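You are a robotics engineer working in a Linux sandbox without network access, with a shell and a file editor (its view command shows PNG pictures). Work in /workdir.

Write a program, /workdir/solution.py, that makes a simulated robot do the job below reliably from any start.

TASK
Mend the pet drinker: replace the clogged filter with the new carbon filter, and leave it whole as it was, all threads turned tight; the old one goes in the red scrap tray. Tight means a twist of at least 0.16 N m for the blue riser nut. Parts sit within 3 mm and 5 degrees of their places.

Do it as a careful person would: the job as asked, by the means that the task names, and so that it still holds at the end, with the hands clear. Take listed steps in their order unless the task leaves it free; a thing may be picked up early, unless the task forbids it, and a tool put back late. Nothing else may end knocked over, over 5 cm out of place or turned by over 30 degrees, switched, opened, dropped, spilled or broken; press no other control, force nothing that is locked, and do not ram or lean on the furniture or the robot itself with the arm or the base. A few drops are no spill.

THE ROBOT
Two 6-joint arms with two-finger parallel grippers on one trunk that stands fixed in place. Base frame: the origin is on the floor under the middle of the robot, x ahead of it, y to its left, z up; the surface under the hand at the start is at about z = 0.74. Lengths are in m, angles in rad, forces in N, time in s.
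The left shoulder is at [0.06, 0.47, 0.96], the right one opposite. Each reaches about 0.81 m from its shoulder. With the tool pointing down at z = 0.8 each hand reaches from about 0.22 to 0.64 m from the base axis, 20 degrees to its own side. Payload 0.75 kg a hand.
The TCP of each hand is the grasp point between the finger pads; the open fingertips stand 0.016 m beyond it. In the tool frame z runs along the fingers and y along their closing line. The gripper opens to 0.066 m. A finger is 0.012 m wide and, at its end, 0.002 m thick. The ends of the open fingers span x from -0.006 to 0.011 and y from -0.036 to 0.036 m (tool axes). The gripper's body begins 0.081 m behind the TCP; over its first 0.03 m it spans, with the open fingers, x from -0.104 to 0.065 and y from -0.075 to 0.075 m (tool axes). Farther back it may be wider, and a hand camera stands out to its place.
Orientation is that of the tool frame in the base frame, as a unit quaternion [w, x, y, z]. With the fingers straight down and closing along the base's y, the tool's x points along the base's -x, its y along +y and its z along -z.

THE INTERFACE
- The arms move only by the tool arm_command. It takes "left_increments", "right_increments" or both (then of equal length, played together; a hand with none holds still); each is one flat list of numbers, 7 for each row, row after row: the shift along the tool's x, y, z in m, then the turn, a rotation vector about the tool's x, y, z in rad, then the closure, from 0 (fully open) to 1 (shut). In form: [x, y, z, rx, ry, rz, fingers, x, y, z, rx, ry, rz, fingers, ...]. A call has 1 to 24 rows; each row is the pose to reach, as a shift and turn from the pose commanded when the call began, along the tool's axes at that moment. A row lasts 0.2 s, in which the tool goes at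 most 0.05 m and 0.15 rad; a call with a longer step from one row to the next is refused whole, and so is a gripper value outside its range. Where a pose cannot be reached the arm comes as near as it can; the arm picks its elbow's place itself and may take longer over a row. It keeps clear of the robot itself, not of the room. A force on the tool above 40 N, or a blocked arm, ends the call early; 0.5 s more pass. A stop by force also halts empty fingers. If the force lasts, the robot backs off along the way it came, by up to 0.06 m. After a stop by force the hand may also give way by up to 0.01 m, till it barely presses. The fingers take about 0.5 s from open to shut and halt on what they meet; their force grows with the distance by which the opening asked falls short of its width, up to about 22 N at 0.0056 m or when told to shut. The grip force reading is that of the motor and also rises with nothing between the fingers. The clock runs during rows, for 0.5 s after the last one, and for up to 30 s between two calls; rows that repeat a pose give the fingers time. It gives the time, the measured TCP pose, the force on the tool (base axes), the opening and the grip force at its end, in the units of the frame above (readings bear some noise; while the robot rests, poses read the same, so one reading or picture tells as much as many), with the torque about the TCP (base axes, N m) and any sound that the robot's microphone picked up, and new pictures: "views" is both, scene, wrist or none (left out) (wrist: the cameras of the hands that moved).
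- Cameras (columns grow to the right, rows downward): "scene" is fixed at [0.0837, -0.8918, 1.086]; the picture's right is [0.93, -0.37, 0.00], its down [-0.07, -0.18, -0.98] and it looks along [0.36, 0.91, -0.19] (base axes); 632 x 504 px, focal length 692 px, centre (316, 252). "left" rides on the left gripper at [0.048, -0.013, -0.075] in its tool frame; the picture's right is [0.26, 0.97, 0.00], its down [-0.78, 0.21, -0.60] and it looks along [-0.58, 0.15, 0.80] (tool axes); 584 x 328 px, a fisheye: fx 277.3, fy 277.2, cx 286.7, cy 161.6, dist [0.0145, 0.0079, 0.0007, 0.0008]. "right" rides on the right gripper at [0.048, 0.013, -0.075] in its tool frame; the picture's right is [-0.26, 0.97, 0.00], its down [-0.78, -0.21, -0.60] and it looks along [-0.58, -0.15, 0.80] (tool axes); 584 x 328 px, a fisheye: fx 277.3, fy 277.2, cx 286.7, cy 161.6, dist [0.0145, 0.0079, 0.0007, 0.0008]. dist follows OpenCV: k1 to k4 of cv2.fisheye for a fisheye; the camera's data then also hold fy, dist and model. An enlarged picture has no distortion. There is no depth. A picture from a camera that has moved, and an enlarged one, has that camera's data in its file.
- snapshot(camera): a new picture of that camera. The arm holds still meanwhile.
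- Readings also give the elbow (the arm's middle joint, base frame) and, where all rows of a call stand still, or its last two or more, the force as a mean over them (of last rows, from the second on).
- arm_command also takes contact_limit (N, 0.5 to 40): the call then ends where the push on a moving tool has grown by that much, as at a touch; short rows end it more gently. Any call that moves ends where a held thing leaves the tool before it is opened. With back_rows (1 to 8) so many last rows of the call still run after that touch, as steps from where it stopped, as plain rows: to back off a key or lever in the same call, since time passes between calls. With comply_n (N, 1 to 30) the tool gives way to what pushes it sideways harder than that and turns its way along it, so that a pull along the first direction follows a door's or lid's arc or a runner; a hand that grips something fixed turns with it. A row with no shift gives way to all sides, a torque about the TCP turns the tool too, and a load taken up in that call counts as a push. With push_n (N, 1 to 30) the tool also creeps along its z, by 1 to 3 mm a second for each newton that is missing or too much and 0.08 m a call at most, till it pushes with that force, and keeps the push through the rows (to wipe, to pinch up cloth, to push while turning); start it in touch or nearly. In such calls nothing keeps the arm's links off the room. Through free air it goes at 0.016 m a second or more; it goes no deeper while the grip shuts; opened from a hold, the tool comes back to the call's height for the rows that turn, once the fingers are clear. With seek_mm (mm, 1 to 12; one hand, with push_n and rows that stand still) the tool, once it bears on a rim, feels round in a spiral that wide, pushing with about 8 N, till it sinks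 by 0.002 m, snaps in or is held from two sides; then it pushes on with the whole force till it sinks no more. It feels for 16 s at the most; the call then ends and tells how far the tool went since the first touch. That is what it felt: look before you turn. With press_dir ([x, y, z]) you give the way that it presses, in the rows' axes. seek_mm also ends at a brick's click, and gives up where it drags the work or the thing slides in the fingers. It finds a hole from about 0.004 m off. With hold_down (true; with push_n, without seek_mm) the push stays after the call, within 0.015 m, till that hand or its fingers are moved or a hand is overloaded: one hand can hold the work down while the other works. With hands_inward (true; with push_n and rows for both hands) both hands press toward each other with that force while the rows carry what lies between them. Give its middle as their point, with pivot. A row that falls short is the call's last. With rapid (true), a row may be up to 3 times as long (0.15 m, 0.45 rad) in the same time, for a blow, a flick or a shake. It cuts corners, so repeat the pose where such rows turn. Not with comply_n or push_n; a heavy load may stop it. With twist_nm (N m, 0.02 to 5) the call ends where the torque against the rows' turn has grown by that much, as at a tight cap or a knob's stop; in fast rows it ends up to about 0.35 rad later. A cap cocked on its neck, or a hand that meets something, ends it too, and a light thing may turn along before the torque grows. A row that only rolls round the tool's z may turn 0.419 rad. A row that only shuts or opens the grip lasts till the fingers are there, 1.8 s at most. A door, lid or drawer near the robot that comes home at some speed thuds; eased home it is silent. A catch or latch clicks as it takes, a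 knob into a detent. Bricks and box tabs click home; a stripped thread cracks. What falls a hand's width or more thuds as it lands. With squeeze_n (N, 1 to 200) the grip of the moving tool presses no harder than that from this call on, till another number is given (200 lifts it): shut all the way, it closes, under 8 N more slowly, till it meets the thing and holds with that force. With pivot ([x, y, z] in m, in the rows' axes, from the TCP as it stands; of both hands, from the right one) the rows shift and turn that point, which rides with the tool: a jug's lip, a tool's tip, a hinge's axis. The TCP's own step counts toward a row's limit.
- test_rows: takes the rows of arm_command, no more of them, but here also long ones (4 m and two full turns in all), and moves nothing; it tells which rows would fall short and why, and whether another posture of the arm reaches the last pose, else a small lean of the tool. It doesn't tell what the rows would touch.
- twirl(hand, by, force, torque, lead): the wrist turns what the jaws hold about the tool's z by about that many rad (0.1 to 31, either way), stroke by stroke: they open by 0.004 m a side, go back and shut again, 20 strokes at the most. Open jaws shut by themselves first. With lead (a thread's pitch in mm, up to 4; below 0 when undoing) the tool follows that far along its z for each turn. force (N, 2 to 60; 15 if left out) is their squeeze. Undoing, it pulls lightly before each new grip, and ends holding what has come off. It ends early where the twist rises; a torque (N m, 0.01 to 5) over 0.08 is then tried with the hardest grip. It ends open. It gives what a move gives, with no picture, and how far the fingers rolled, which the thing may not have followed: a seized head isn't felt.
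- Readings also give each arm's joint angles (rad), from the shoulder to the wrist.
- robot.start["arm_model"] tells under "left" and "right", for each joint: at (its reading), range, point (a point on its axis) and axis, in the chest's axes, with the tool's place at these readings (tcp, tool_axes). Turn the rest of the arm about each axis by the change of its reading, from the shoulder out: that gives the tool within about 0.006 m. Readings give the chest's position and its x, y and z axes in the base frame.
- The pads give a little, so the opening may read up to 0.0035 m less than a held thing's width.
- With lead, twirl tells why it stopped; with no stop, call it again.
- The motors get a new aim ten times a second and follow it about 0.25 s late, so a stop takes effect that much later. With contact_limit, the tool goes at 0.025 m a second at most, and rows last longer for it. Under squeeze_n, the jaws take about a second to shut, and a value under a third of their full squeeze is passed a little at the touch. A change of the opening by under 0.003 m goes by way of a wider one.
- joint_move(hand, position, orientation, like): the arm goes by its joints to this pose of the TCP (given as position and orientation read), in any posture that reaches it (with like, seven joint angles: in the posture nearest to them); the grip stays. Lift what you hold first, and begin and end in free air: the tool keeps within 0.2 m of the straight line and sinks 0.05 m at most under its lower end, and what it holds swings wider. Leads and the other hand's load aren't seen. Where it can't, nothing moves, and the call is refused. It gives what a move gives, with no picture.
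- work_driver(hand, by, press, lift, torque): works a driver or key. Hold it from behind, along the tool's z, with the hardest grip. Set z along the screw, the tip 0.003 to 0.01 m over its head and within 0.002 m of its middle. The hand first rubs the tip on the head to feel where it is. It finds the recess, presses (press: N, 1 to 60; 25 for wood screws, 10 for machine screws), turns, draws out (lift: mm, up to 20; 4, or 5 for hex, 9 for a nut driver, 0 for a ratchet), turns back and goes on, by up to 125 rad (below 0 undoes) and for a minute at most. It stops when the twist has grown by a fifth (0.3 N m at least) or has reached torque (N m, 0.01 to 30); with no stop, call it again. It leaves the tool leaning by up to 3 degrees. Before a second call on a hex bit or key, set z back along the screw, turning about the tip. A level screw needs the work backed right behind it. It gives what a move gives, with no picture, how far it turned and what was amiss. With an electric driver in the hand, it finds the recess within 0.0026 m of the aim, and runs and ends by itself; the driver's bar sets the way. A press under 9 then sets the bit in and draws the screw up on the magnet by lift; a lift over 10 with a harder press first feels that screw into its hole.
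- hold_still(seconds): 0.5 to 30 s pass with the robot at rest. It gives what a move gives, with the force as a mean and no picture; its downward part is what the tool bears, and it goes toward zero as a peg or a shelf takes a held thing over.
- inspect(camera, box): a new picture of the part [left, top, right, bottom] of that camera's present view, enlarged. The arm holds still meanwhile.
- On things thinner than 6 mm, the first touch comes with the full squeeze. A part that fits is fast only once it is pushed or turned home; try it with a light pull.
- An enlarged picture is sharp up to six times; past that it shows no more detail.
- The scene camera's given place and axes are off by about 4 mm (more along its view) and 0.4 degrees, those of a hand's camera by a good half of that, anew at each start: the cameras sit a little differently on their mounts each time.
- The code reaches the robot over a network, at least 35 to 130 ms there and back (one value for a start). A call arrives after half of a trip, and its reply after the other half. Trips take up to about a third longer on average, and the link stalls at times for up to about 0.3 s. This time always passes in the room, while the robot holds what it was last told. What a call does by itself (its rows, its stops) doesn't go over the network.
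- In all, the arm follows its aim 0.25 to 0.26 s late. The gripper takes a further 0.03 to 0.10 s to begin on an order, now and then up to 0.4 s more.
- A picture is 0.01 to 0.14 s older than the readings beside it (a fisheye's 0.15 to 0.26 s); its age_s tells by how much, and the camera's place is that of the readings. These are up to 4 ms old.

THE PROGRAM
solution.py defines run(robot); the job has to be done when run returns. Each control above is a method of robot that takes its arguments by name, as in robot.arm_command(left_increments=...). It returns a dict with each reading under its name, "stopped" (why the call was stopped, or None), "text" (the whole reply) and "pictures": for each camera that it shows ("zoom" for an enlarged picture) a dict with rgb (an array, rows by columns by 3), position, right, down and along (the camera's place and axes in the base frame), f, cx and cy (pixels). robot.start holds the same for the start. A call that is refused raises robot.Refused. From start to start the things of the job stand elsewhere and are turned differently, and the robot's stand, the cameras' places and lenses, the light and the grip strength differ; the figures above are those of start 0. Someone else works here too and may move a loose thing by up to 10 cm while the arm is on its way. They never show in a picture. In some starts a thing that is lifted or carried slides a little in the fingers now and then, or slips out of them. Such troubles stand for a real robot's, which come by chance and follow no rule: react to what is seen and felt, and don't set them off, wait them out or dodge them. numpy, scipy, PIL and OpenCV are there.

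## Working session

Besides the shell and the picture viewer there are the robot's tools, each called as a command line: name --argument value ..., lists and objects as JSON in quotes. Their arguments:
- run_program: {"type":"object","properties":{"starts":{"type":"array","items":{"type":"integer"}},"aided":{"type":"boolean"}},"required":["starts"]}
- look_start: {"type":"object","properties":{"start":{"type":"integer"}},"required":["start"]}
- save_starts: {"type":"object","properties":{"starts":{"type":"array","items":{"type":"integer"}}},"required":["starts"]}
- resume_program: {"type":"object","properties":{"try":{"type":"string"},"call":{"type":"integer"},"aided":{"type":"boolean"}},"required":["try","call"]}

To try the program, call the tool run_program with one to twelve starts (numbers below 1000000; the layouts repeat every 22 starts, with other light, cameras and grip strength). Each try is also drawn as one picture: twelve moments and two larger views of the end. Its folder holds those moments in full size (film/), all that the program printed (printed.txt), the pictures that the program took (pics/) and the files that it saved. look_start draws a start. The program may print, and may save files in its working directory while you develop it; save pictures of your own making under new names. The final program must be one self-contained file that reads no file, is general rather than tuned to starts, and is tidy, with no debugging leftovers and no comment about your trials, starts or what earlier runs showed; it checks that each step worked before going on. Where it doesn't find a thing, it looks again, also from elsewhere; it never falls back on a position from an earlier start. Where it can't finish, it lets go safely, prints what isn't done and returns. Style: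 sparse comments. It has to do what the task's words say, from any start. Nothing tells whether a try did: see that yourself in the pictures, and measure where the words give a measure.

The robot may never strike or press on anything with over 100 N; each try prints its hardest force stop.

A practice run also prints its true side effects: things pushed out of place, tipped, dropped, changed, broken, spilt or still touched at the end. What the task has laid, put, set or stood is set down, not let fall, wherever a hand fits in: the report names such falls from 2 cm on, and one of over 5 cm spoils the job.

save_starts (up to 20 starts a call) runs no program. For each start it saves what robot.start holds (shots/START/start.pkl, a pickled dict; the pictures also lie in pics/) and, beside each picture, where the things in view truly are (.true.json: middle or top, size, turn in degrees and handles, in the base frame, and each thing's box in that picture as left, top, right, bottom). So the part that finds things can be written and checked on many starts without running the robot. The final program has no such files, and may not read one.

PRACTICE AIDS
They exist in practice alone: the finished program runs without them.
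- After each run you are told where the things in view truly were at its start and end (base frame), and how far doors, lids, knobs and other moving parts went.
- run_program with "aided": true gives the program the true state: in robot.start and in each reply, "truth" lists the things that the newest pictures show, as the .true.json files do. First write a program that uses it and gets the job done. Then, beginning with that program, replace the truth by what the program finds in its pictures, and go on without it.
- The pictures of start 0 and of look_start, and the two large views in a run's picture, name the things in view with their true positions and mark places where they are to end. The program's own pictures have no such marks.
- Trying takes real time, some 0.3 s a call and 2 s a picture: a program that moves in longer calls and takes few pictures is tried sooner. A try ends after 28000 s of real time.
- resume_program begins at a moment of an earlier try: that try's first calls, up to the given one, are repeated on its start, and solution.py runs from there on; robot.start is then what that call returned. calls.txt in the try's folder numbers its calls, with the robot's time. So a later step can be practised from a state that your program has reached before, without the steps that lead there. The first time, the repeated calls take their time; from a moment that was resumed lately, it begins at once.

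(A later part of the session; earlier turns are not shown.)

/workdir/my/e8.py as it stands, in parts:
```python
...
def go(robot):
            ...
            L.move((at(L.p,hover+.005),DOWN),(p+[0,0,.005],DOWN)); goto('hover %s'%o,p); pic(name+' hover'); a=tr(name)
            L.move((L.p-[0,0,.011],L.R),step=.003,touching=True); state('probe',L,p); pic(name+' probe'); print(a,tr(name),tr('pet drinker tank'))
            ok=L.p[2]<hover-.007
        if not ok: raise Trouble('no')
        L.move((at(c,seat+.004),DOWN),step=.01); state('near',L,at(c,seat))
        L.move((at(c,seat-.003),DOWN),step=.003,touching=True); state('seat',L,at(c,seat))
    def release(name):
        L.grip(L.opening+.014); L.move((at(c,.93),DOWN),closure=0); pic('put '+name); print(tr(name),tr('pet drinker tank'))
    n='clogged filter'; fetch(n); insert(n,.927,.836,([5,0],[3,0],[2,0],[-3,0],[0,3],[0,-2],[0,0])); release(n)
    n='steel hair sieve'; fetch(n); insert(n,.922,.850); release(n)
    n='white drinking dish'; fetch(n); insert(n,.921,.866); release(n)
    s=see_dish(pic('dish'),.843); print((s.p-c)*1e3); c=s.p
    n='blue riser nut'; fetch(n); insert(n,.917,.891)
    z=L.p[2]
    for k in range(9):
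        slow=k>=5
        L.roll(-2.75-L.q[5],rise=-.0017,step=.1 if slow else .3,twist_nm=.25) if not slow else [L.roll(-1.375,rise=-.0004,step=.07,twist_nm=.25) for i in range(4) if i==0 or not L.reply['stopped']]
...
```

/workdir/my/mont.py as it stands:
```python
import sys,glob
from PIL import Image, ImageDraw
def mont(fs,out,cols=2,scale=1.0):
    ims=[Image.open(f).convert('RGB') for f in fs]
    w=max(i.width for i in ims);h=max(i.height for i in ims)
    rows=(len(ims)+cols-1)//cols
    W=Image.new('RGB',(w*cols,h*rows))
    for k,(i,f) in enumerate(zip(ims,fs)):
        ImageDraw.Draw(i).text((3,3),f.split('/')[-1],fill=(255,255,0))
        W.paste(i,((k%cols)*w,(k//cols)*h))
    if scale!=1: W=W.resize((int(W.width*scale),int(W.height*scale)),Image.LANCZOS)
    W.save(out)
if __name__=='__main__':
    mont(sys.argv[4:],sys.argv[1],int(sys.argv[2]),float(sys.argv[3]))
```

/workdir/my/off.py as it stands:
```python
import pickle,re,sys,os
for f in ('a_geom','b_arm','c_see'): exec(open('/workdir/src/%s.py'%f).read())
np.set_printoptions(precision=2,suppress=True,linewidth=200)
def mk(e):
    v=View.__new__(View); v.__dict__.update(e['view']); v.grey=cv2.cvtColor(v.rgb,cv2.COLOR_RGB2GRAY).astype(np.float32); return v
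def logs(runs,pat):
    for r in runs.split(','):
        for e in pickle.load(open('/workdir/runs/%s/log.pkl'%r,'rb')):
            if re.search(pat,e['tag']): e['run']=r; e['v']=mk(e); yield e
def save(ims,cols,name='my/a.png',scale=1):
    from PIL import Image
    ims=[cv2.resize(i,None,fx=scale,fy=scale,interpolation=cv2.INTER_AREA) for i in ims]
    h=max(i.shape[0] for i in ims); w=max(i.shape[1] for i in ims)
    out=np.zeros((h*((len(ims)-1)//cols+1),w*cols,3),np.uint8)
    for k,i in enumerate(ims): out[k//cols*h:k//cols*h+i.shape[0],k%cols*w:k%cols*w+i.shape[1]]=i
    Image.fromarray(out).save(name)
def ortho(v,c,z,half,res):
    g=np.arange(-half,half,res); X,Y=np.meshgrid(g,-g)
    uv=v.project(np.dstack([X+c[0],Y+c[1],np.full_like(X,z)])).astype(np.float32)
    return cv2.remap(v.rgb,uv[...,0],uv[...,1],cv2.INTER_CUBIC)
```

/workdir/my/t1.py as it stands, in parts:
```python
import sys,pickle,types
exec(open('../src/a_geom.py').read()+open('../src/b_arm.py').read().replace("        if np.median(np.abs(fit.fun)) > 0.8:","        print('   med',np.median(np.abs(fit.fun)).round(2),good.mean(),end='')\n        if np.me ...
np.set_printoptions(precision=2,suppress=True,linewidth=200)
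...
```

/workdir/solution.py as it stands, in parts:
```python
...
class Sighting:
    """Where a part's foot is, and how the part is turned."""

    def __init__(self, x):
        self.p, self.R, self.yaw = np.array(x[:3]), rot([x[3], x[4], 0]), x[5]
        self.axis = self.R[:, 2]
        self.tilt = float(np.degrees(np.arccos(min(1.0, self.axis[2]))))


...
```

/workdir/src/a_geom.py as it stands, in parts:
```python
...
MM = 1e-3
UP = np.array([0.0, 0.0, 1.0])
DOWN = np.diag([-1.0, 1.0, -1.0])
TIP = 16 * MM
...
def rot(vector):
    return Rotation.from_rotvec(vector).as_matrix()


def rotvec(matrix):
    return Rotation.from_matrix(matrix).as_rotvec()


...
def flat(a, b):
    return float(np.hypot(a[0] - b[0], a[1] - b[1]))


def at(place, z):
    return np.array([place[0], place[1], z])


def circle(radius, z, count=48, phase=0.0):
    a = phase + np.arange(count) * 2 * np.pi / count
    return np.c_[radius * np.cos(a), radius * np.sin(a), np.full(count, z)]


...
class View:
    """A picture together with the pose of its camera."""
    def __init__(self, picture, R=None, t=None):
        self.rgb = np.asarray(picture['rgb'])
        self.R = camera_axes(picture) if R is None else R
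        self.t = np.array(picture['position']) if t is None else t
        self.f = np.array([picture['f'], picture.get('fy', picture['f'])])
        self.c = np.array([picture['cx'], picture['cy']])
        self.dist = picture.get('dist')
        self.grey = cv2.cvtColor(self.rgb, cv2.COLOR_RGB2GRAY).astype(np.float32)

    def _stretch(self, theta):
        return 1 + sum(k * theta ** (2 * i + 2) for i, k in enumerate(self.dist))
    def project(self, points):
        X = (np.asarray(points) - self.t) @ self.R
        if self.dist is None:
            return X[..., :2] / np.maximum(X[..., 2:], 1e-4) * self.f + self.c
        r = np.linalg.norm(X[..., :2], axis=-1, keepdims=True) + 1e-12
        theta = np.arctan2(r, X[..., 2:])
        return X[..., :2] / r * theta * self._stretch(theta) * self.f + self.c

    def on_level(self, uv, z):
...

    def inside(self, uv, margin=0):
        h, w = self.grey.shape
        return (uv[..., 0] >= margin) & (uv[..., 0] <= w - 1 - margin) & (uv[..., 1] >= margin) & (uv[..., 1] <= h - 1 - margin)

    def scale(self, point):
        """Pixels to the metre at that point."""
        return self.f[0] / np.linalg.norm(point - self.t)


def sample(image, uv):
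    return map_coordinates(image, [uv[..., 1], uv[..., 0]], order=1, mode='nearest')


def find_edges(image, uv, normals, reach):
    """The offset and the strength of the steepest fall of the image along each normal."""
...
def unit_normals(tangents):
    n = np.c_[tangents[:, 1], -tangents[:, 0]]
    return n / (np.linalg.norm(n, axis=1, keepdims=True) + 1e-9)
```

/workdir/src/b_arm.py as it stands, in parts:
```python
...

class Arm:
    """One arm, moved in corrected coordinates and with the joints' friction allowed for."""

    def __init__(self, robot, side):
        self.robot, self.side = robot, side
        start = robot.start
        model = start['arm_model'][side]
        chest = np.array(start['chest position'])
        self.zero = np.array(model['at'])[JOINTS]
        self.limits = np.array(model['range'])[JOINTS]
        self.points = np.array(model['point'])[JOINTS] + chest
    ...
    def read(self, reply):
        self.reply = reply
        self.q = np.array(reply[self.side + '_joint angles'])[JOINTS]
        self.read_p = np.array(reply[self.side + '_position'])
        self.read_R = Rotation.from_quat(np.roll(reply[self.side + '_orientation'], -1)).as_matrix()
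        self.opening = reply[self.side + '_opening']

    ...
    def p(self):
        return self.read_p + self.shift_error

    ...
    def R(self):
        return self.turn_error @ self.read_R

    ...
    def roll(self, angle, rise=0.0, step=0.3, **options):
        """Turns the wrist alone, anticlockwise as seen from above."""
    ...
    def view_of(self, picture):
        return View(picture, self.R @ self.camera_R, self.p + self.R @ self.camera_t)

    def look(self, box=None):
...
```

View /workdir/my/a.png

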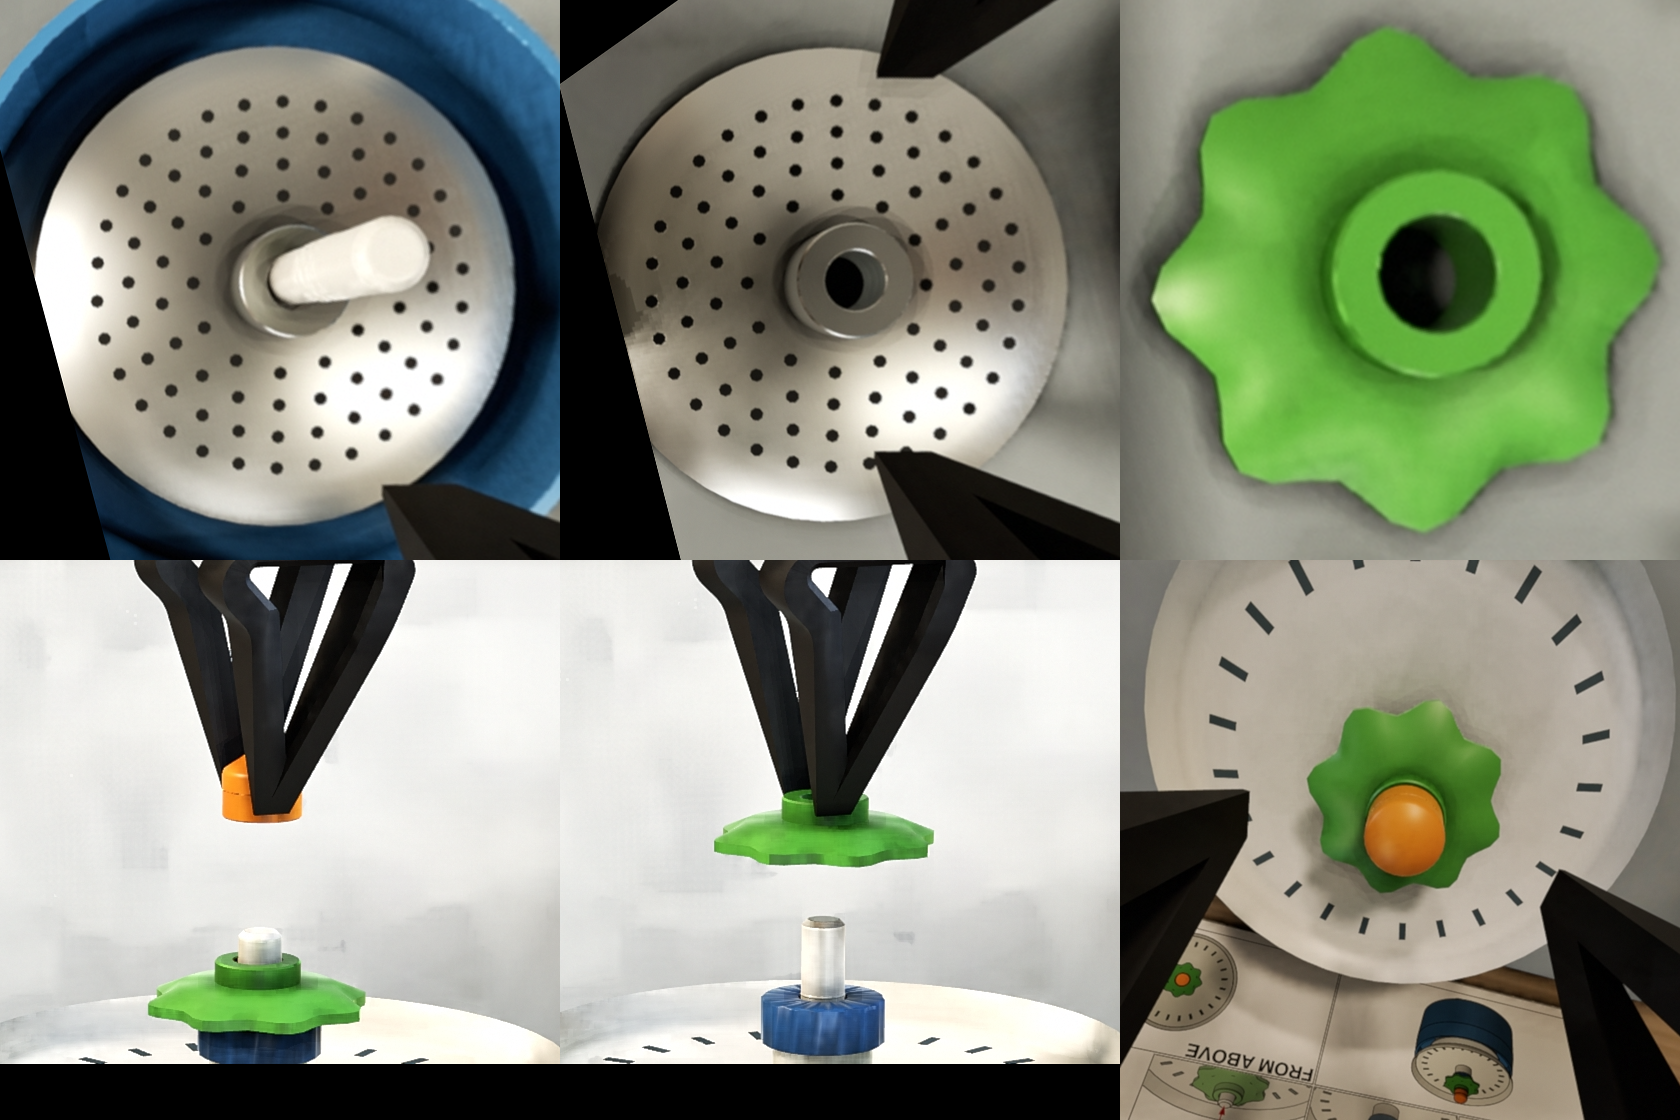

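```bash
cd /workdir && python3 - <<'E'
import pickle
L=pickle.load(open('runs/007_start5/log.pkl','rb')); print(type(L),len(L)); print(L[0].keys() if isinstance(L[0],dict) else [type(x) for x in L[0]])
E
cat my/e3.py; python3 my/mont.py my/a.png 4 0.7 runs/007_start{0,5,6,17}/pics/028_zoom.png runs/007_start{0,5,6,17}/pics/022_zoom.png
```

```text
<class 'list'> 23
dict_keys(['tag', 'side', 'pc', 'Rc', 'r'])
def run(robot):
    L=Arm(robot,'left'); L.rec('start',robot.start); Rr=Arm(robot,'right')
    c=np.array(truth(robot.start,'pet drinker tank')['centre']); c[2]=0
    def zoom(A,box,tag,cam=None):
        r=robot.inspect(camera=cam or A.side,box=box); r.update({k:v for k,v in A.r.items() if k not in r and k!='pictures'}); A.rec(tag,r)
    B=[146,-20,426,260]; B=[150,0,430,240]
    for yaw in (0,1.5,-1.5,0):
        L.go(c+(0,0,.945),down(yaw),astep=.14,hold=2); zoom(L,B,'roll')
    for g in (.3,.6):
        L.go(L.pc,g=g,hold=3); zoom(L,B,'g')
    p=robot.start['pictures']['scene']; X=L.p-p['position']; u=p['cx']+p['f']*(X@p['right'])/(X@p['along']); v=p['cy']+p['f']*(X@p['down'])/(X@p['along'])
    zoom(L,[u-50,v-50,u+50,v+50],'scene','scene')
    L.go(c+(-.05,.25,.85+.1),g=0,step=.045); L.go(c+(-.05,.25,.85),step=.045); zoom(L,B,'board')
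    f=np.array(truth(robot.start,'carbon filter')['centre'])
    for yaw in (0,1.5,-1.5):
        Rr.go(f+(0,0,.09),down(yaw),astep=.14,hold=2); zoom(Rr,B,'roll')
    save()Traceback (most recent call last):
  File "/workdir/my/mont.py", line 14, in <module>
    mont(sys.argv[4:],sys.argv[1],int(sys.argv[2]),float(sys.argv[3]))
    ~~~~^^^^^^^^^^^^^^^^^^^^^^^^^^^^^^^^^^^^^^^^^^^^^^^^^^^^^^^^^^^^^^
  File "/workdir/my/mont.py", line 4, in mont
    ims=[Image.open(f).convert('RGB') for f in fs]
         ~~~~~~~~~~^^^
    fp = builtins.open(filename, "rb")
FileNotFoundError: [Errno 2] No such file or directory: 'runs/007_start0/pics/028_zoom.png'
```

View /workdir/my/a.png

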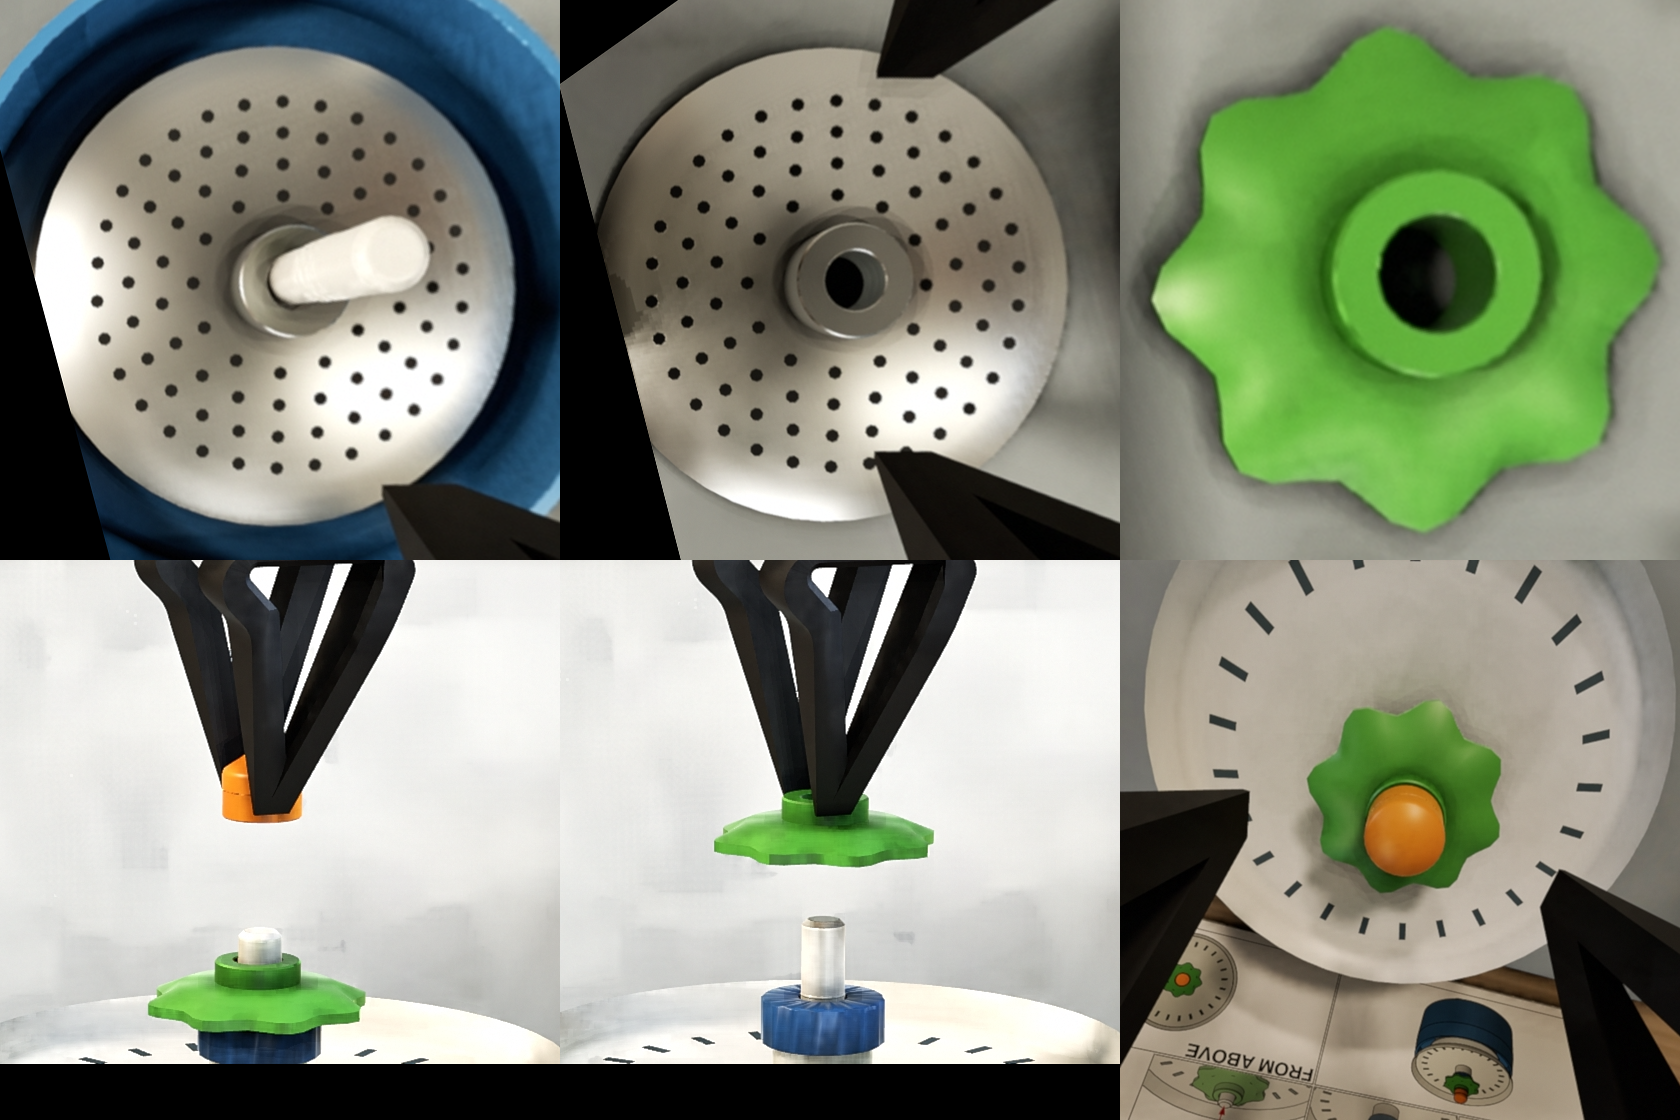

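```bash
cd /workdir && python3 my/mont.py my/a.png 4 0.6 $(for s in 0 5 6 17; do ls runs/007_start$s/pics/*zoom.png | tail -3 | head -1; done)
```

```text
(no output)
```

View /workdir/my/a.png

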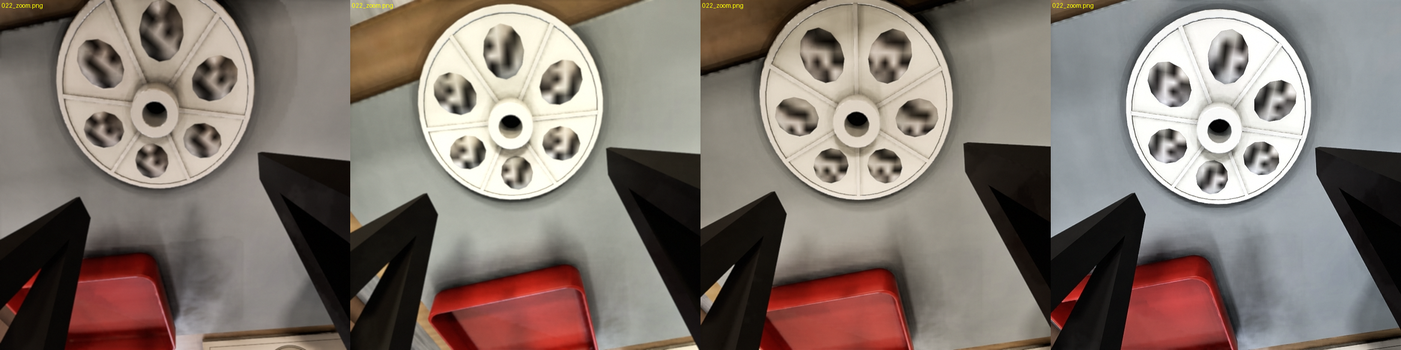

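```bash
cd /workdir && python3 - <<'E'
s=open('src/a_geom.py').read()
s=s.replace("""        self.grey = cv2.cvtColor(self.rgb, cv2.COLOR_RGB2GRAY).astype(np.float32)
""","""        self.grey = cv2.cvtColor(self.rgb, cv2.COLOR_RGB2GRAY).astype(np.float32)
        self.clear = np.pad(np.ones(np.array(self.grey.shape) - 8, np.uint8), 4)
""")
a=s.index("    def inside("); b=s.index("    def scale(")
s=s[:a]+'''    def hide(self, corners):
        hull = cv2.convexHull(np.clip(self.project(corners), -9000, 9000).astype(np.int32))
        cv2.fillConvexPoly(self.clear, hull, 0)
        cv2.polylines(self.clear, [hull], True, 0, 13)

    def shows(self, uv):
        return sample(self.clear, uv) > 0

'''+s[b:]
open('src/a_geom.py','w').write(s)
s=open('src/b_arm.py').read()
s=s.replace("""

class Arm:""","""FINGER_HULL = np.array([(9, 0, 16), (-2, 0, 16), (10.5, 0, 10), (10.5, 36, -23), (-7, 0, -40), (-7, 30, -50)]) * MM


class Arm:""")
s=s.replace("""        return View(picture, self.R @ self.camera_R, self.p + self.R @ self.camera_t)
""","""        view = View(picture, self.R @ self.camera_R, self.p + self.R @ self.camera_t)
        for sign in (-1, 1):
            view.hide(self.p + (FINGER_HULL + [0, self.opening / 2, 0]) * [1, sign, 1] @ self.R.T)
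        return view
""")
open('src/b_arm.py','w').write(s)
E
cat > src/c_see.py <<'E'


BOARD, RISER_TOP = 0.749, 0.895


def tint(*weights):
    return lambda rgb: rgb @ np.array(weights, np.float32) / (rgb.sum(-1) + 40)


ORANGE, GREEN, BLUE, RED = tint(1, 0, -1), tint(-0.5, 1, -0.5), tint(-1, 0, 1), tint(1, -1, 0)


def whiteness(rgb):
    return 0.5 * np.log(rgb.min(-1) + 60)


class Part:
    """A thing's shape. Lengths are given in mm and heights count from its foot.

    profile: radius and height of the circles that make its outline; wave: depth of its lobes
    marks: radius, height and number of each ring of dark marks; fold: how often its look repeats in a turn
    hub: width where it is gripped; tips: height of the fingertips then; mouth: height of its bore's lower end
    """

    def __init__(self, name, radius, height, seat=BOARD, hub=0, tips=0, mouth=0, fold=0,
                 colour=None, edge=None, profile=(), wave=0, pattern=0, marks=(), mark_size=0):
        self.name, self.seat, self.fold, self.colour, self.edge = name, seat, fold, colour, edge or colour
        self.radius, self.height, self.hub, self.tips, self.mouth, self.pattern, self.mark_size = (
            np.array([radius, height, hub, tips, mouth, pattern, mark_size]) * MM)
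        self.marks = [(r * MM, z * MM, count) for r, z, count in marks]
        a = np.arange(96) * np.pi / 48
        swell = 1 + wave / radius * np.cos(fold * a)
        self.rings = np.array([circle(r * MM, z * MM, 96) * np.c_[swell, swell, np.ones(96)] for r, z in profile])


CAP = Part('cap', 11, 17, 0.888, hub=21, tips=3, colour=ORANGE, profile=[(11, 0), (11, 12.5), (9.8, 14.3), (5, 16.3)])
LEAF = Part('leaf', 31, 14, 0.873, hub=23, tips=9.5, fold=8, colour=GREEN, profile=[(29, 0), (29, 3)], wave=2.3, pattern=29)
NUT = Part('nut', 17, 13, 0.860, hub=32, tips=3, colour=BLUE, profile=[(16.4, 0), (16.4, 12)])
DISH = Part('dish', 87, 17, 0.843, hub=27, tips=8, fold=24, marks=[(66.6, 3, 24)], mark_size=8)
SIEVE = Part('sieve', 62, 22, 0.821, hub=25, tips=14, mouth=8, fold=6, mark_size=5,
             marks=[(22, 9, 12), (30, 8.3, 18), (38, 7.5, 24), (46, 6.5, 30)])
OLD = Part('clogged filter', 55, 22, 0.807, hub=25, tips=13.5, fold=6, colour=ORANGE, edge=whiteness,
           profile=[(55, 0), (55, 10)], pattern=49)
NEW = Part('new filter', 55, 22, 0.807, hub=25, tips=13.5, fold=6, colour=whiteness, profile=[(55, 0), (55, 10)], pattern=35)
TANK = Part('tank', 85, 82, colour=BLUE, profile=[(83, 3), (85, 80)])
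TRAY = Part('tray', 90, 30, fold=4, colour=RED, profile=[(78, 0), (80.5, 30)], wave=9, pattern=82)


class Sighting:
    """Where a part's foot is, and how the part is turned."""

    def __init__(self, x, support):
        self.p, self.yaw, self.support = np.array(x[:3]), x[5], support
        self.axis = rot([x[3], x[4], 0])[:, 2]
        self.tilt = float(np.degrees(np.arccos(min(1.0, self.axis[2]))))


def placed(points, x):
    return points @ (rot([x[3], x[4], 0]) @ rot([0, 0, x[5]])).T + x[:3]


def refine(misses, x, pull):
    return least_squares(lambda y: np.r_[misses(y), pull(y)], x, loss='soft_l1', f_scale=0.7,
                         x_scale=[1, 1, 1, 20, 20, 20], max_nfev=12).x


def dark_spots(view, size):
    """Middles of the dark marks narrower than size pixels on a lighter ground."""
    k = int(size) // 2 * 2 + 3
    grey = cv2.GaussianBlur(view.grey, (0, 0), 0.6)
    ground = cv2.morphologyEx(grey, cv2.MORPH_CLOSE, np.ones((k, k), np.uint8))
    depth = 1 - grey / (ground + 1)
    deepest = cv2.dilate(depth, np.ones((5, 5), np.uint8))
    count, labels, stats, _ = cv2.connectedComponentsWithStats(((depth > np.maximum(0.2, deepest / 2)) & (ground > 45)).astype(np.uint8))
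    spots = []
    for i in range(1, count):
        x, y, w, h, area = stats[i]
        box = np.s_[max(y - 1, 0):y + h + 1, max(x - 1, 0):x + w + 1]
        if area < 3 + (size / 9) ** 2 or max(w, h) > 2 * k or not view.clear[box].all():
            continue
        weight = cv2.dilate((labels[box] == i).astype(np.uint8), np.ones((3, 3))) * np.clip(depth[box] - 0.1, 0, 1)
        rows, columns = np.indices(weight.shape)
        spots.append(np.array([(columns * weight).sum(), (rows * weight).sum()]) / weight.sum() + [x - 1, y - 1])
    return np.array(spots).reshape(-1, 2)


def fit_marks(view, part, spots, x):
    model = np.concatenate([circle(*ring) for ring in part.marks])
    for tolerance in np.array([0.75, 0.5, 0.25, 0.12, 0.09]) * part.mark_size:
        uv = view.project(placed(model, x))
        gaps = np.linalg.norm(uv[:, None] - spots[None], axis=2)
        good = gaps.min(1) < tolerance * view.scale(x[:3]) + 0.3
        if good.sum() < 7 * len(part.marks):
            return None
        seen = spots[gaps.argmin(1)[good]]
        x = refine(lambda y: (view.project(placed(model[good], y)) - seen).ravel(), x, lambda y: y[3:5] * 2)
    return Sighting(x, good.sum() / (view.shows(uv) | good).sum())


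def see_marks(view, part, near, spread):
    """Sightings of a part by its rings of marks."""
    radius, height, _ = part.marks[-1]
    spots = dark_spots(view, part.mark_size * view.f[0] / max(view.t[2] - near[2], 0.07))
    spots = spots[np.linalg.norm(view.on_level(spots, near[2] + height)[:, :2] - near[:2], axis=1) < spread + part.radius]
    P = view.on_level(spots, near[2] + height)[:, :2]
    i, j = np.triu_indices(len(P), 1)
    length = np.linalg.norm(P[j] - P[i], axis=1)
    i, j, length = (a[(length > 0.6 * radius) & (length < 1.7 * radius)] for a in (i, j, length))
    middle, across = (P[i] + P[j]) / 2, unit_normals(P[j] - P[i]) * np.sqrt(radius ** 2 - length ** 2 / 4)[:, None]
    centres = np.r_[middle + across, middle - across]
    centres = centres[np.linalg.norm(centres - near[:2], axis=1) < spread]
    centres = centres[::len(centres) // 3000 + 1]
    yaws = np.arange(24) * 2 * np.pi / part.fold / 24
    score = np.zeros((len(centres), len(yaws)))
    for radius, height, count in part.marks:
        d = view.on_level(spots, near[2] + height)[None, :, :2] - centres[:, None]
        off = (np.linalg.norm(d, axis=2) - radius) / (0.6 * part.mark_size)
        beat = np.exp(1j * count * np.arctan2(d[..., 1], d[..., 0]) - off ** 2).sum(1)
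        score += (beat[:, None] * np.exp(-1j * count * yaws)).real
    for _ in range(6 if len(centres) else 0):
        k, turn = np.unravel_index(np.argmax(score), score.shape)
        yield fit_marks(view, part, spots, np.r_[centres[k], near[2], 0, 0, yaws[turn]])
        score[np.linalg.norm(centres - centres[k], axis=1) < 0.5 * part.mark_size] = -1


def likely_places(view, part, shade, near, spread):
    """Places where a round patch of the part's size and colour stands out, best first."""
    cell = part.radius / 8
    steps = np.arange(-int(spread / cell) - 12, int(spread / cell) + 13) * cell
    grid = np.dstack([*np.meshgrid(steps, steps), np.full((len(steps),) * 2, part.rings[:2, 0, 2].max())]) + near
    uv = view.project(grid)
    seen = view.shows(uv).astype(np.float32)
    plan = (sample(shade, uv) - np.median(shade)) * seen
    r = np.hypot(*np.mgrid[-12:13, -12:13])
    inner, outer = (cv2.filter2D(plan, -1, ring / ring.sum()) / (cv2.filter2D(seen, -1, ring / ring.sum()) + 0.2)
                    for ring in ((r > 4) & (r < 7.9), (r > 8.5) & (r < 11)))
    score = np.where(np.linalg.norm(grid[..., :2] - near[:2], axis=2) < spread, inner - outer, -1)
    peaks = (score == cv2.dilate(score, np.ones((5, 5)))) & (score > 0.03)
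    return [at(p, near[2]) for p in grid[peaks][np.argsort(-score[peaks])[:4]]]


def pattern_yaw(view, part, shade, x):
    uv = view.project(placed(circle(part.pattern, part.rings[-1, 0, 2], 240), np.r_[x[:5], 0]))
    seen = view.shows(uv)
    values = sample(shade, uv) * seen
    beat = (values - values.sum() / max(seen.sum(), 1)) * seen * np.exp(1j * part.fold * np.arange(240) * np.pi / 120)
    return np.angle(beat.sum()) / part.fold


def fit_outline(view, part, shade, place):
    x = np.r_[place, 0, 0, 0]
    for step, reach in enumerate(np.array([3, 2, 1, 0.5, 0.4]) * (1.1 * MM + part.radius / 22)):
        if part.fold and step < 4:
            x[5] = pattern_yaw(view, part, shade, x)
        rings = view.project(placed(part.rings, x))
        normals = unit_normals(np.roll(rings[0], 1, 0) - np.roll(rings[0], -1, 0))
        points = part.rings[np.argmax((rings * normals).sum(-1), 0), np.arange(96)]
        uv, reach = view.project(placed(points, x)), max(reach * view.scale(x[:3]), 2.5)
        offsets, strength = find_edges(shade, uv, normals, reach)
        found = uv + offsets[:, None] * normals
        seen = view.shows(uv)
        good = seen & view.shows(found) & (strength > max(0.025, 0.3 * np.percentile(strength * seen, 80)))
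        if good.sum() < 20:
            return None

        def misses(y):
            return ((view.project(placed(points, y)) - found) * normals).sum(1)[good]

        yaw, firm = x[5], 8 if step < 2 else 1
        x = refine(misses, x, lambda y: [(y[2] - place[2]) / (6 * MM) * firm, *(y[3:5] * firm * 0.015 / part.radius ** 2), y[5] - yaw])
    close = np.abs(misses(x)) < 0.7 + 0.45 * MM * view.scale(x[:3]) * (1 + part.radius / 0.06)
    return Sighting(x, close.sum() / seen.sum())


def see_outline(view, part, near, spread):
    """Sightings of a part by its outline."""
    rgb = cv2.GaussianBlur(view.rgb.astype(np.float32), (0, 0), 0.7)
    edge = part.edge(rgb)
    for place in [near] + likely_places(view, part, part.colour(rgb), near, spread):
        found = fit_outline(view, part, edge, place)
        if found and part.edge is whiteness:
            uv = view.project(found.p + circle(48 * MM, 9 * MM))
            if (np.median(sample(ORANGE(rgb), uv)[view.shows(uv)]) > 0.16) != (part is OLD):
                continue
        yield found


def see(view, part, near, spread=0.015, rise=0.012):
    """The part within spread of near and within rise of that height, or None."""
    near = np.array(near, float)
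    for found in (see_marks if part.marks else see_outline)(view, part, near, spread):
        if found and found.support > 0.62 and flat(found.p, near) < spread + 0.005 and abs(found.p[2] - near[2]) < rise:
            return found
    return None
E
python3 - <<'E'
s=open('/workdir/my/off.py').read()
a=s.index("def mk(e)"); b=s.index("def logs(")
s=s[:a]+'''def mk(e):
    v=View.__new__(View); v.__dict__.update(e['view']); v.grey=cv2.cvtColor(v.rgb,cv2.COLOR_RGB2GRAY).astype(np.float32)
    v.clear=np.pad(np.ones(np.array(v.grey.shape)-8,np.uint8),4)
    for sign in (-1,1): v.hide(e['p']+(FINGER_HULL+[0,e['opening']/2,0])*[1,sign,1]@e['R'].T)
    return v
def draw(v,part,s,text=''):
    im=v.rgb.copy(); im[v.clear==0]=im[v.clear==0]*.6+np.array([60,0,60])
    if s:
        x=np.r_[s.p,rotvec(rot(np.cross(UP,s.axis)))[:2],s.yaw]
        pts=np.concatenate([circle(*r) for r in part.marks]) if part.marks else part.rings.reshape(-1,3)
        for u in v.project(placed(pts,x)): cv2.circle(im,(int(u[0]*16),int(u[1]*16)),20,(255,0,0),-1,16,4)
    cv2.putText(im,text,(3,20),0,.7,(255,255,0),2); return im
'''+s[b:]
open('/workdir/my/off.py','w').write(s)
E
cat > my/g2.py <<'E'
exec(open('my/off.py').read())
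import time
P={'orange spout cap':CAP,'green leaf spout':LEAF,'blue riser nut':NUT,'white drinking dish':DISH,'steel hair sieve':SIEVE,'clogged filter':OLD}
ims=[]
for e in logs(sys.argv[1],sys.argv[2]):
    tag=e['tag']
    for n,part in P.items():
        if tag.startswith(n):
            near=at(e['p'],BOARD) if 'board' in tag else e['p']-UP*(TIP+part.tips)
            break
    else:
        if 'side' in tag or not tag.startswith(('after','low','nut','dish')): continue
        part={'after white drinking dish':TANK,'after steel hair sieve':TANK,'after clogged filter':TANK,'low':TANK}.get(tag,DISH); near=at(e['p'],part.seat)
    t=time.time(); s=see(e['v'],part,near); t=time.time()-t
    print(e['run'][:3],e['n'],tag[-22:],part.name,'%.2fs'%t,s and ((s.p-near)*1e3,np.degrees(s.axis[:2]),round(np.degrees(s.yaw),1),round(s.support,2)))
    ims.append(draw(e['v'],part,s,'%d %s'%(e['n'],part.name)))
save(ims[:24],6,scale=.55)
E
python3 my/g2.py 011_start6 'held|board|^after (wh|st|cl)|low' | sed 's/array//g;s/np.float64//g'
```

```text
011 16 orange spout cap held cap 0.21s (([ 0.17,  0.33, -0.1 ]), ([ 0.26, -0.23]), (-50.1), (0.97))
011 22 orange spout cap board cap 0.17s (([-1.72, -0.51,  6.28]), ([ 0.12, -1.16]), (-51.1), (1.0))
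011 24 e spout cap board high cap 0.16s (([-0.33, -1.67,  4.98]), ([ 0.2 , -1.05]), (-21.6), (1.0))
011 36 green leaf spout held leaf 0.12s (([ 0.11,  0.31, -1.7 ]), ([-0.08,  0.83]), (4.5), (1.0))
011 42 green leaf spout board leaf 0.11s (([0.48, 0.04, 0.39]), ([-0.72, -0.04]), (4.5), (1.0))
011 44  leaf spout board high leaf 0.13s (([ 1.38, -1.2 ,  0.76]), ([-1.85,  0.83]), (4.1), (1.0))
011 104 blue riser nut held nut 0.13s (([ 2.45, -0.41,  3.61]), ([-1.15,  0.  ]), (39.0), (0.73))
011 110 blue riser nut board nut 0.10s (([ 2.62, -1.37,  8.39]), ([ 0.1 , -0.37]), (-48.5), (1.0))
011 112 e riser nut board high nut 0.10s (([ 4.57, -2.09,  7.03]), ([ 0.25, -0.74]), (-32.1), (1.0))
011 128 ite drinking dish held dish 0.04s None
011 134 te drinking dish board dish 0.04s (([ 2.39, -0.3 ,  0.34]), ([-1.32, -0.27]), (14.4), (0.82))
011 136 inking dish board high dish 0.05s (([ 4.82, -1.01, -0.15]), ([-1.28,  0.1 ]), (14.1), (1.0))
011 140 er white drinking dish tank 0.16s (([ 1.46, -0.86,  4.97]), ([-1.54,  0.74]), (9.1), (1.0))
011 148 steel hair sieve held sieve 0.06s (([0.51, 0.31, 3.11]), ([-0.12, -0.55]), (29.1), (0.89))
011 154 steel hair sieve board sieve 0.09s (([-1.26, -0.86,  0.41]), ([-1.47, -0.58]), (29.3), (1.0))
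011 156  hair sieve board high sieve 0.09s (([ 4.06, -4.07,  0.83]), ([-1.71, -0.24]), (29.0), (1.0))
011 160 after steel hair sieve tank 0.15s (([ 1.48, -1.11,  5.24]), ([-1.39,  1.03]), (8.4), (1.0))
011 168 clogged filter held clogged filter 0.24s None
011 174 clogged filter board clogged filter 0.13s (([-0.5 ,  0.2 , -0.04]), ([-1.13,  0.01]), (-25.5), (1.0))
011 176 gged filter board high clogged filter 0.13s (([ 0.57, -1.34,  0.23]), ([-1.08,  0.46]), (35.4), (1.0))
011 180 after clogged filter tank 0.12s (([ 1.77, -1.05,  5.83]), ([-0.74,  0.55]), (9.9), (1.0))
011 185 low tank 0.22s None
```

View /workdir/my/a.png

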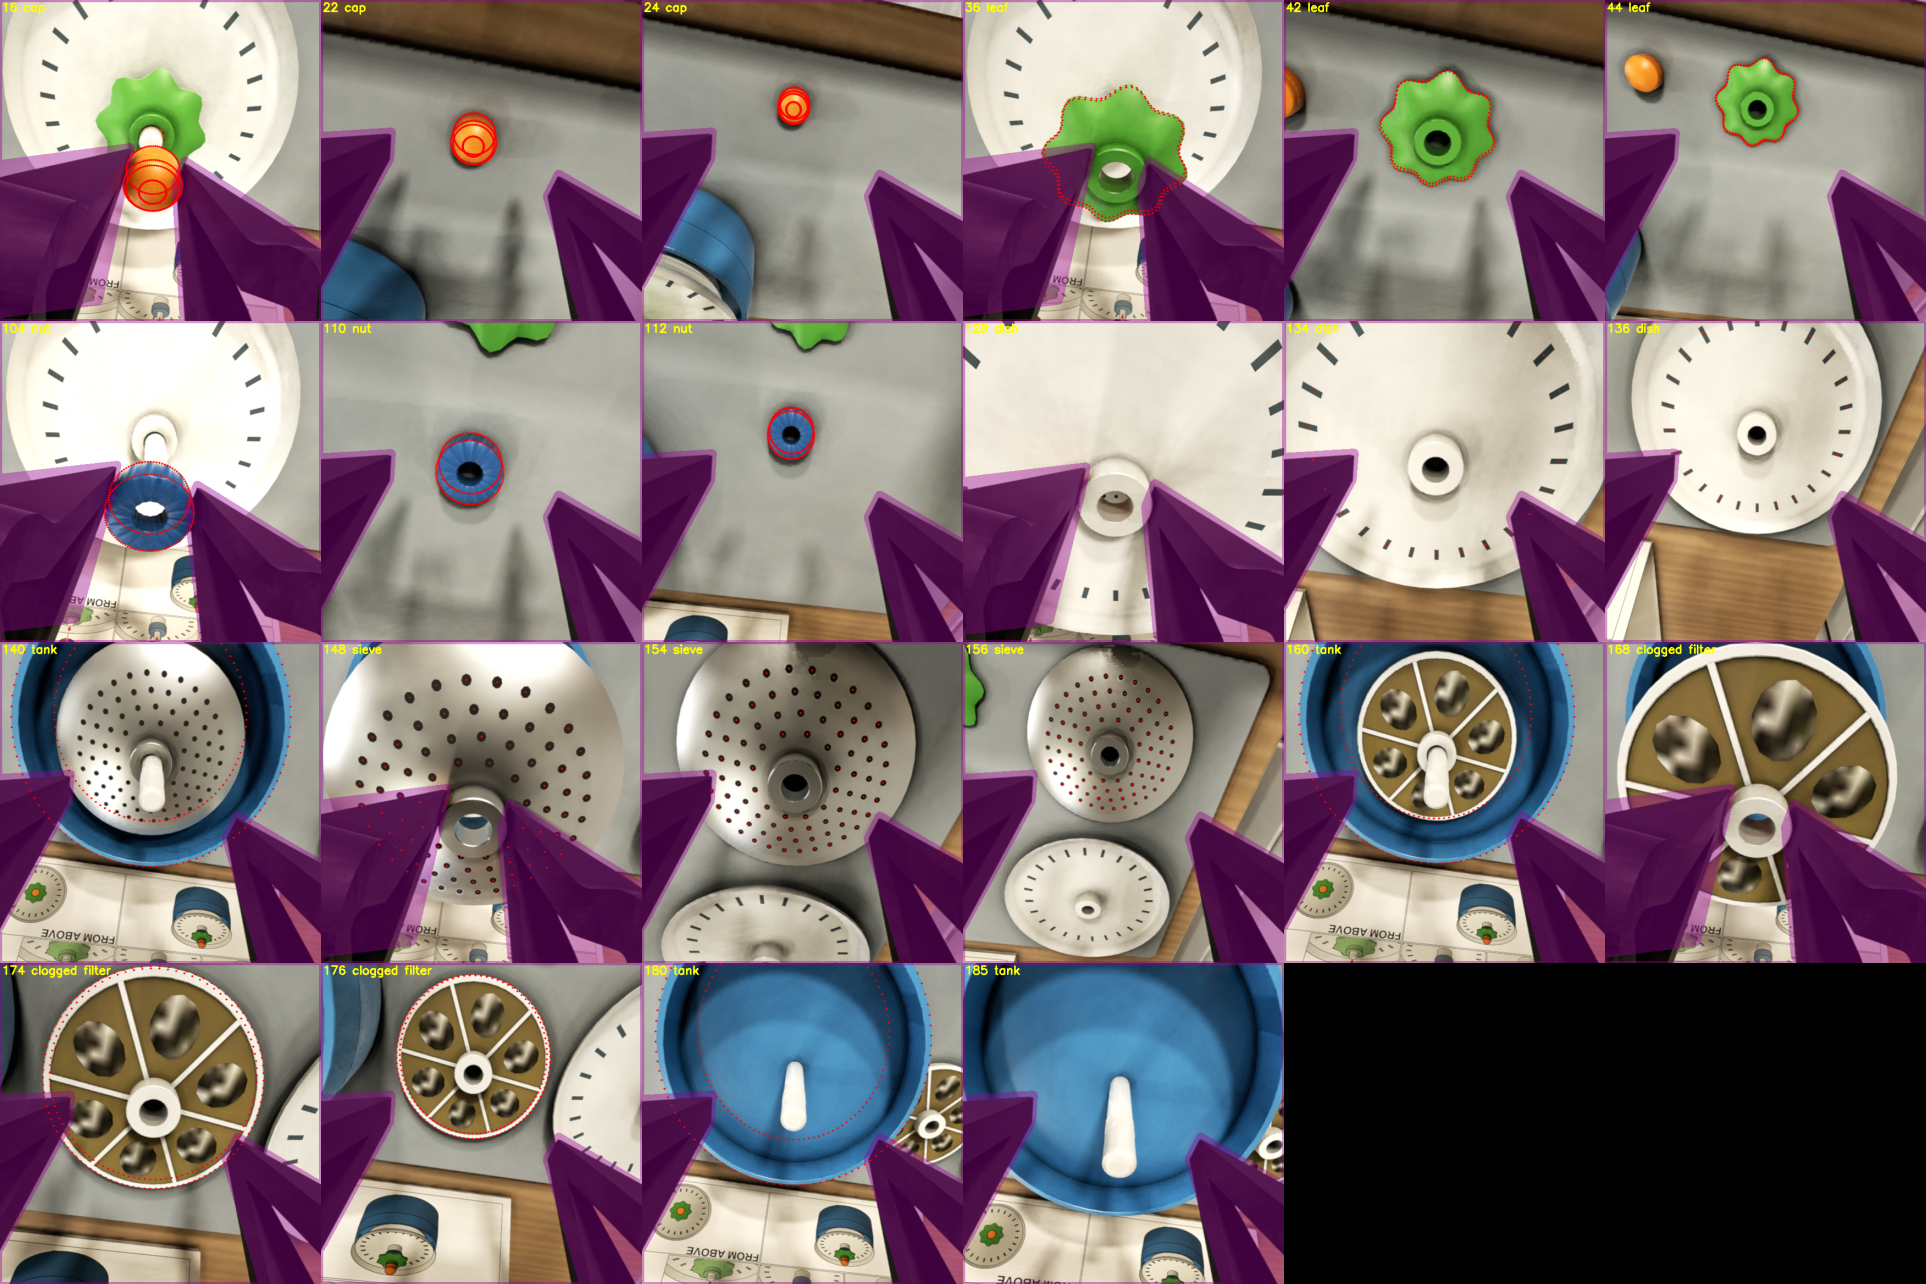

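```bash
cd /workdir && cat > my/g3.py <<'E'
exec(open('my/off.py').read())
# dish in all views on the tank; also relative to the tool
for e in logs('011_start6,009_start3,009_start12','^cal|^after (or|gr|bl)|^nut|^dish|cap held|leaf spout held'):
    near=at(e['p'],.843)
    s=see(e['v'],DISH,near,.1 if e['tag']=='cal' else .015)
    yaw=np.degrees(rotvec(e['R']@DOWN.T)[2])
    print(e['run'],e['n'],e['tag'][-12:],'yaw %.0f'%yaw,s and (s.p*1e3,np.degrees(s.axis[:2]),round(np.degrees(s.yaw),1),round(s.support,2)))
E
python3 my/g3.py | sed 's/array//g;s/np.float64//g' | head -48
```

```text
011_start6 5 cal yaw 0 (([428.03, 156.92, 842.54]), ([ 0.09, -0.13]), (4.3), (1.0))
011_start6 7 cal yaw 0 (([435.34, 151.19, 843.01]), ([-0.28,  0.05]), (4.3), (1.0))
011_start6 9 cal yaw -0 (([429.23, 151.68, 843.02]), ([0.09, 0.09]), (4.2), (0.9))
011_start6 16 out cap held yaw 0 (([429.49, 151.71, 842.98]), ([ 0.05, -0.03]), (4.2), (0.67))
011_start6 28 ge spout cap yaw 0 (([429.77, 151.49, 843.16]), ([0.05, 0.07]), (4.3), (0.83))
011_start6 36 f spout held yaw 0 (([429.39, 151.62, 843.06]), ([0.11, 0.06]), (4.2), (0.67))
011_start6 48 n leaf spout yaw -0 (([429.34, 151.56, 842.97]), ([0.08, 0.08]), (4.2), (0.83))
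011_start6 51 nut0 yaw 164 (([429.02, 152.18, 843.01]), ([-0.37, -0.47]), (4.4), (0.88))
011_start6 58 nut1 yaw 164 (([429.24, 152.21, 843.1 ]), ([-0.31, -0.62]), (4.5), (0.75))
011_start6 65 nut2 yaw 165 (([429.35, 152.07, 843.31]), ([-0.29, -0.62]), (4.5), (0.71))
011_start6 72 nut3 yaw 164 (([429.01, 152.28, 843.33]), ([-0.26, -0.67]), (4.6), (0.64))
011_start6 78 nut4 yaw 164 (([429.13, 152.24, 842.71]), ([-0.31, -0.61]), (4.5), (0.71))
011_start6 84 nut5 yaw 164 (([429.26, 151.88, 843.38]), ([-0.45, -0.57]), (4.5), (0.71))
011_start6 94 nut6 yaw 164 (([425.85, 153.83, 843.17]), ([-0.38, -0.48]), (2.2), (0.73))
011_start6 116 ue riser nut yaw -0 (([429.15, 155.11, 842.94]), ([-0.03, -0.01]), (14.1), (0.79))
011_start6 117 dish yaw -0 (([429.02, 155.2 , 842.9 ]), ([-0.03,  0.02]), (14.1), (0.83))
011_start6 125 dishnear yaw 0 None
009_start3 13 out cap held yaw -0 (([480.23, 202.28, 843.4 ]), ([ 0.12, -0.06]), (11.1), (0.85))
009_start3 21 ge spout cap yaw 0 (([480.43, 202.24, 843.35]), ([ 0.08, -0.02]), (11.1), (0.94))
009_start3 31 f spout held yaw -0 (([480.42, 202.44, 843.26]), ([ 0.09, -0.04]), (11.1), (0.73))
009_start3 39 n leaf spout yaw -0 (([480.61, 202.04, 843.34]), ([0.11, 0.04]), (11.0), (0.94))
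009_start3 42 nut0 yaw 170 (([479.82, 202.86, 843.18]), ([-0.04, -0.48]), (11.2), (0.94))
009_start3 54 nut1 yaw 170 None
009_start3 61 nut2 yaw 171 (([479.26, 203.12, 843.43]), ([-0.04, -0.45]), (10.9), (0.64))
009_start3 72 nut3 yaw 170 None
009_start3 82 nut4 yaw 171 (([479.19, 203.49, 843.36]), ([-0.05, -0.41]), (11.0), (0.73))
009_start3 90 nut5 yaw 171 (([479.23, 203.16, 843.36]), ([-0.04, -0.43]), (11.0), (0.69))
009_start3 108 ue riser nut yaw -0 None
009_start3 116 dishnear yaw 1 None
009_start12 12 out cap held yaw 1 (([432.1 ,  51.01, 843.36]), ([-0.04,  0.07]), (0.2), (0.69))
009_start12 20 ge spout cap yaw 0 (([432.81,  48.1 , 843.28]), ([0.04, 0.1 ]), (0.4), (1.0))
009_start12 30 f spout held yaw -0 (([432.99,  48.3 , 843.75]), ([-0.09, -0.03]), (0.4), (0.62))
009_start12 38 n leaf spout yaw -1 (([433.13,  48.13, 843.67]), ([-0.13, -0.04]), (0.4), (0.79))
009_start12 41 nut0 yaw 153 (([431.13,  48.71, 843.06]), ([-0.24,  0.28]), (0.1), (0.82))
009_start12 53 nut1 yaw 153 (([431.41,  49.65, 843.29]), ([-0.16,  0.02]), (14.6), (0.71))
009_start12 64 nut2 yaw 153 (([430.91,  50.33, 843.21]), ([-0.09,  0.08]), (14.4), (0.71))
009_start12 75 nut3 yaw 152 None
009_start12 86 nut4 yaw 153 (([427.35,  54.5 , 843.28]), ([-0.19,  0.2 ]), (4.8), (0.75))
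009_start12 97 nut5 yaw 153 None
009_start12 116 ue riser nut yaw -2 None
009_start12 124 dishnear yaw -1 None
```

```bash
cd /workdir && cat > my/g4.py <<'E'
exec(open('my/off.py').read())
ims=[]
for e in list(logs('011_start6','cap held|dish held'))+list(logs('009_start3','nut1')):
    v=e['v']; z=.843 if 'dish held' not in e['tag'] else e['p'][2]-.024
    size=DISH.mark_size*v.f[0]/max(v.t[2]-z,.07)
    sp=dark_spots(v,size); im=draw(v,DISH,None,'%d'%size)
    for u in sp: cv2.circle(im,(int(u[0]),int(u[1])),9,(255,0,0),1)
    ims.append(im)
save(ims,3)
E
python3 my/g4.py
```

```text
(no output)
```

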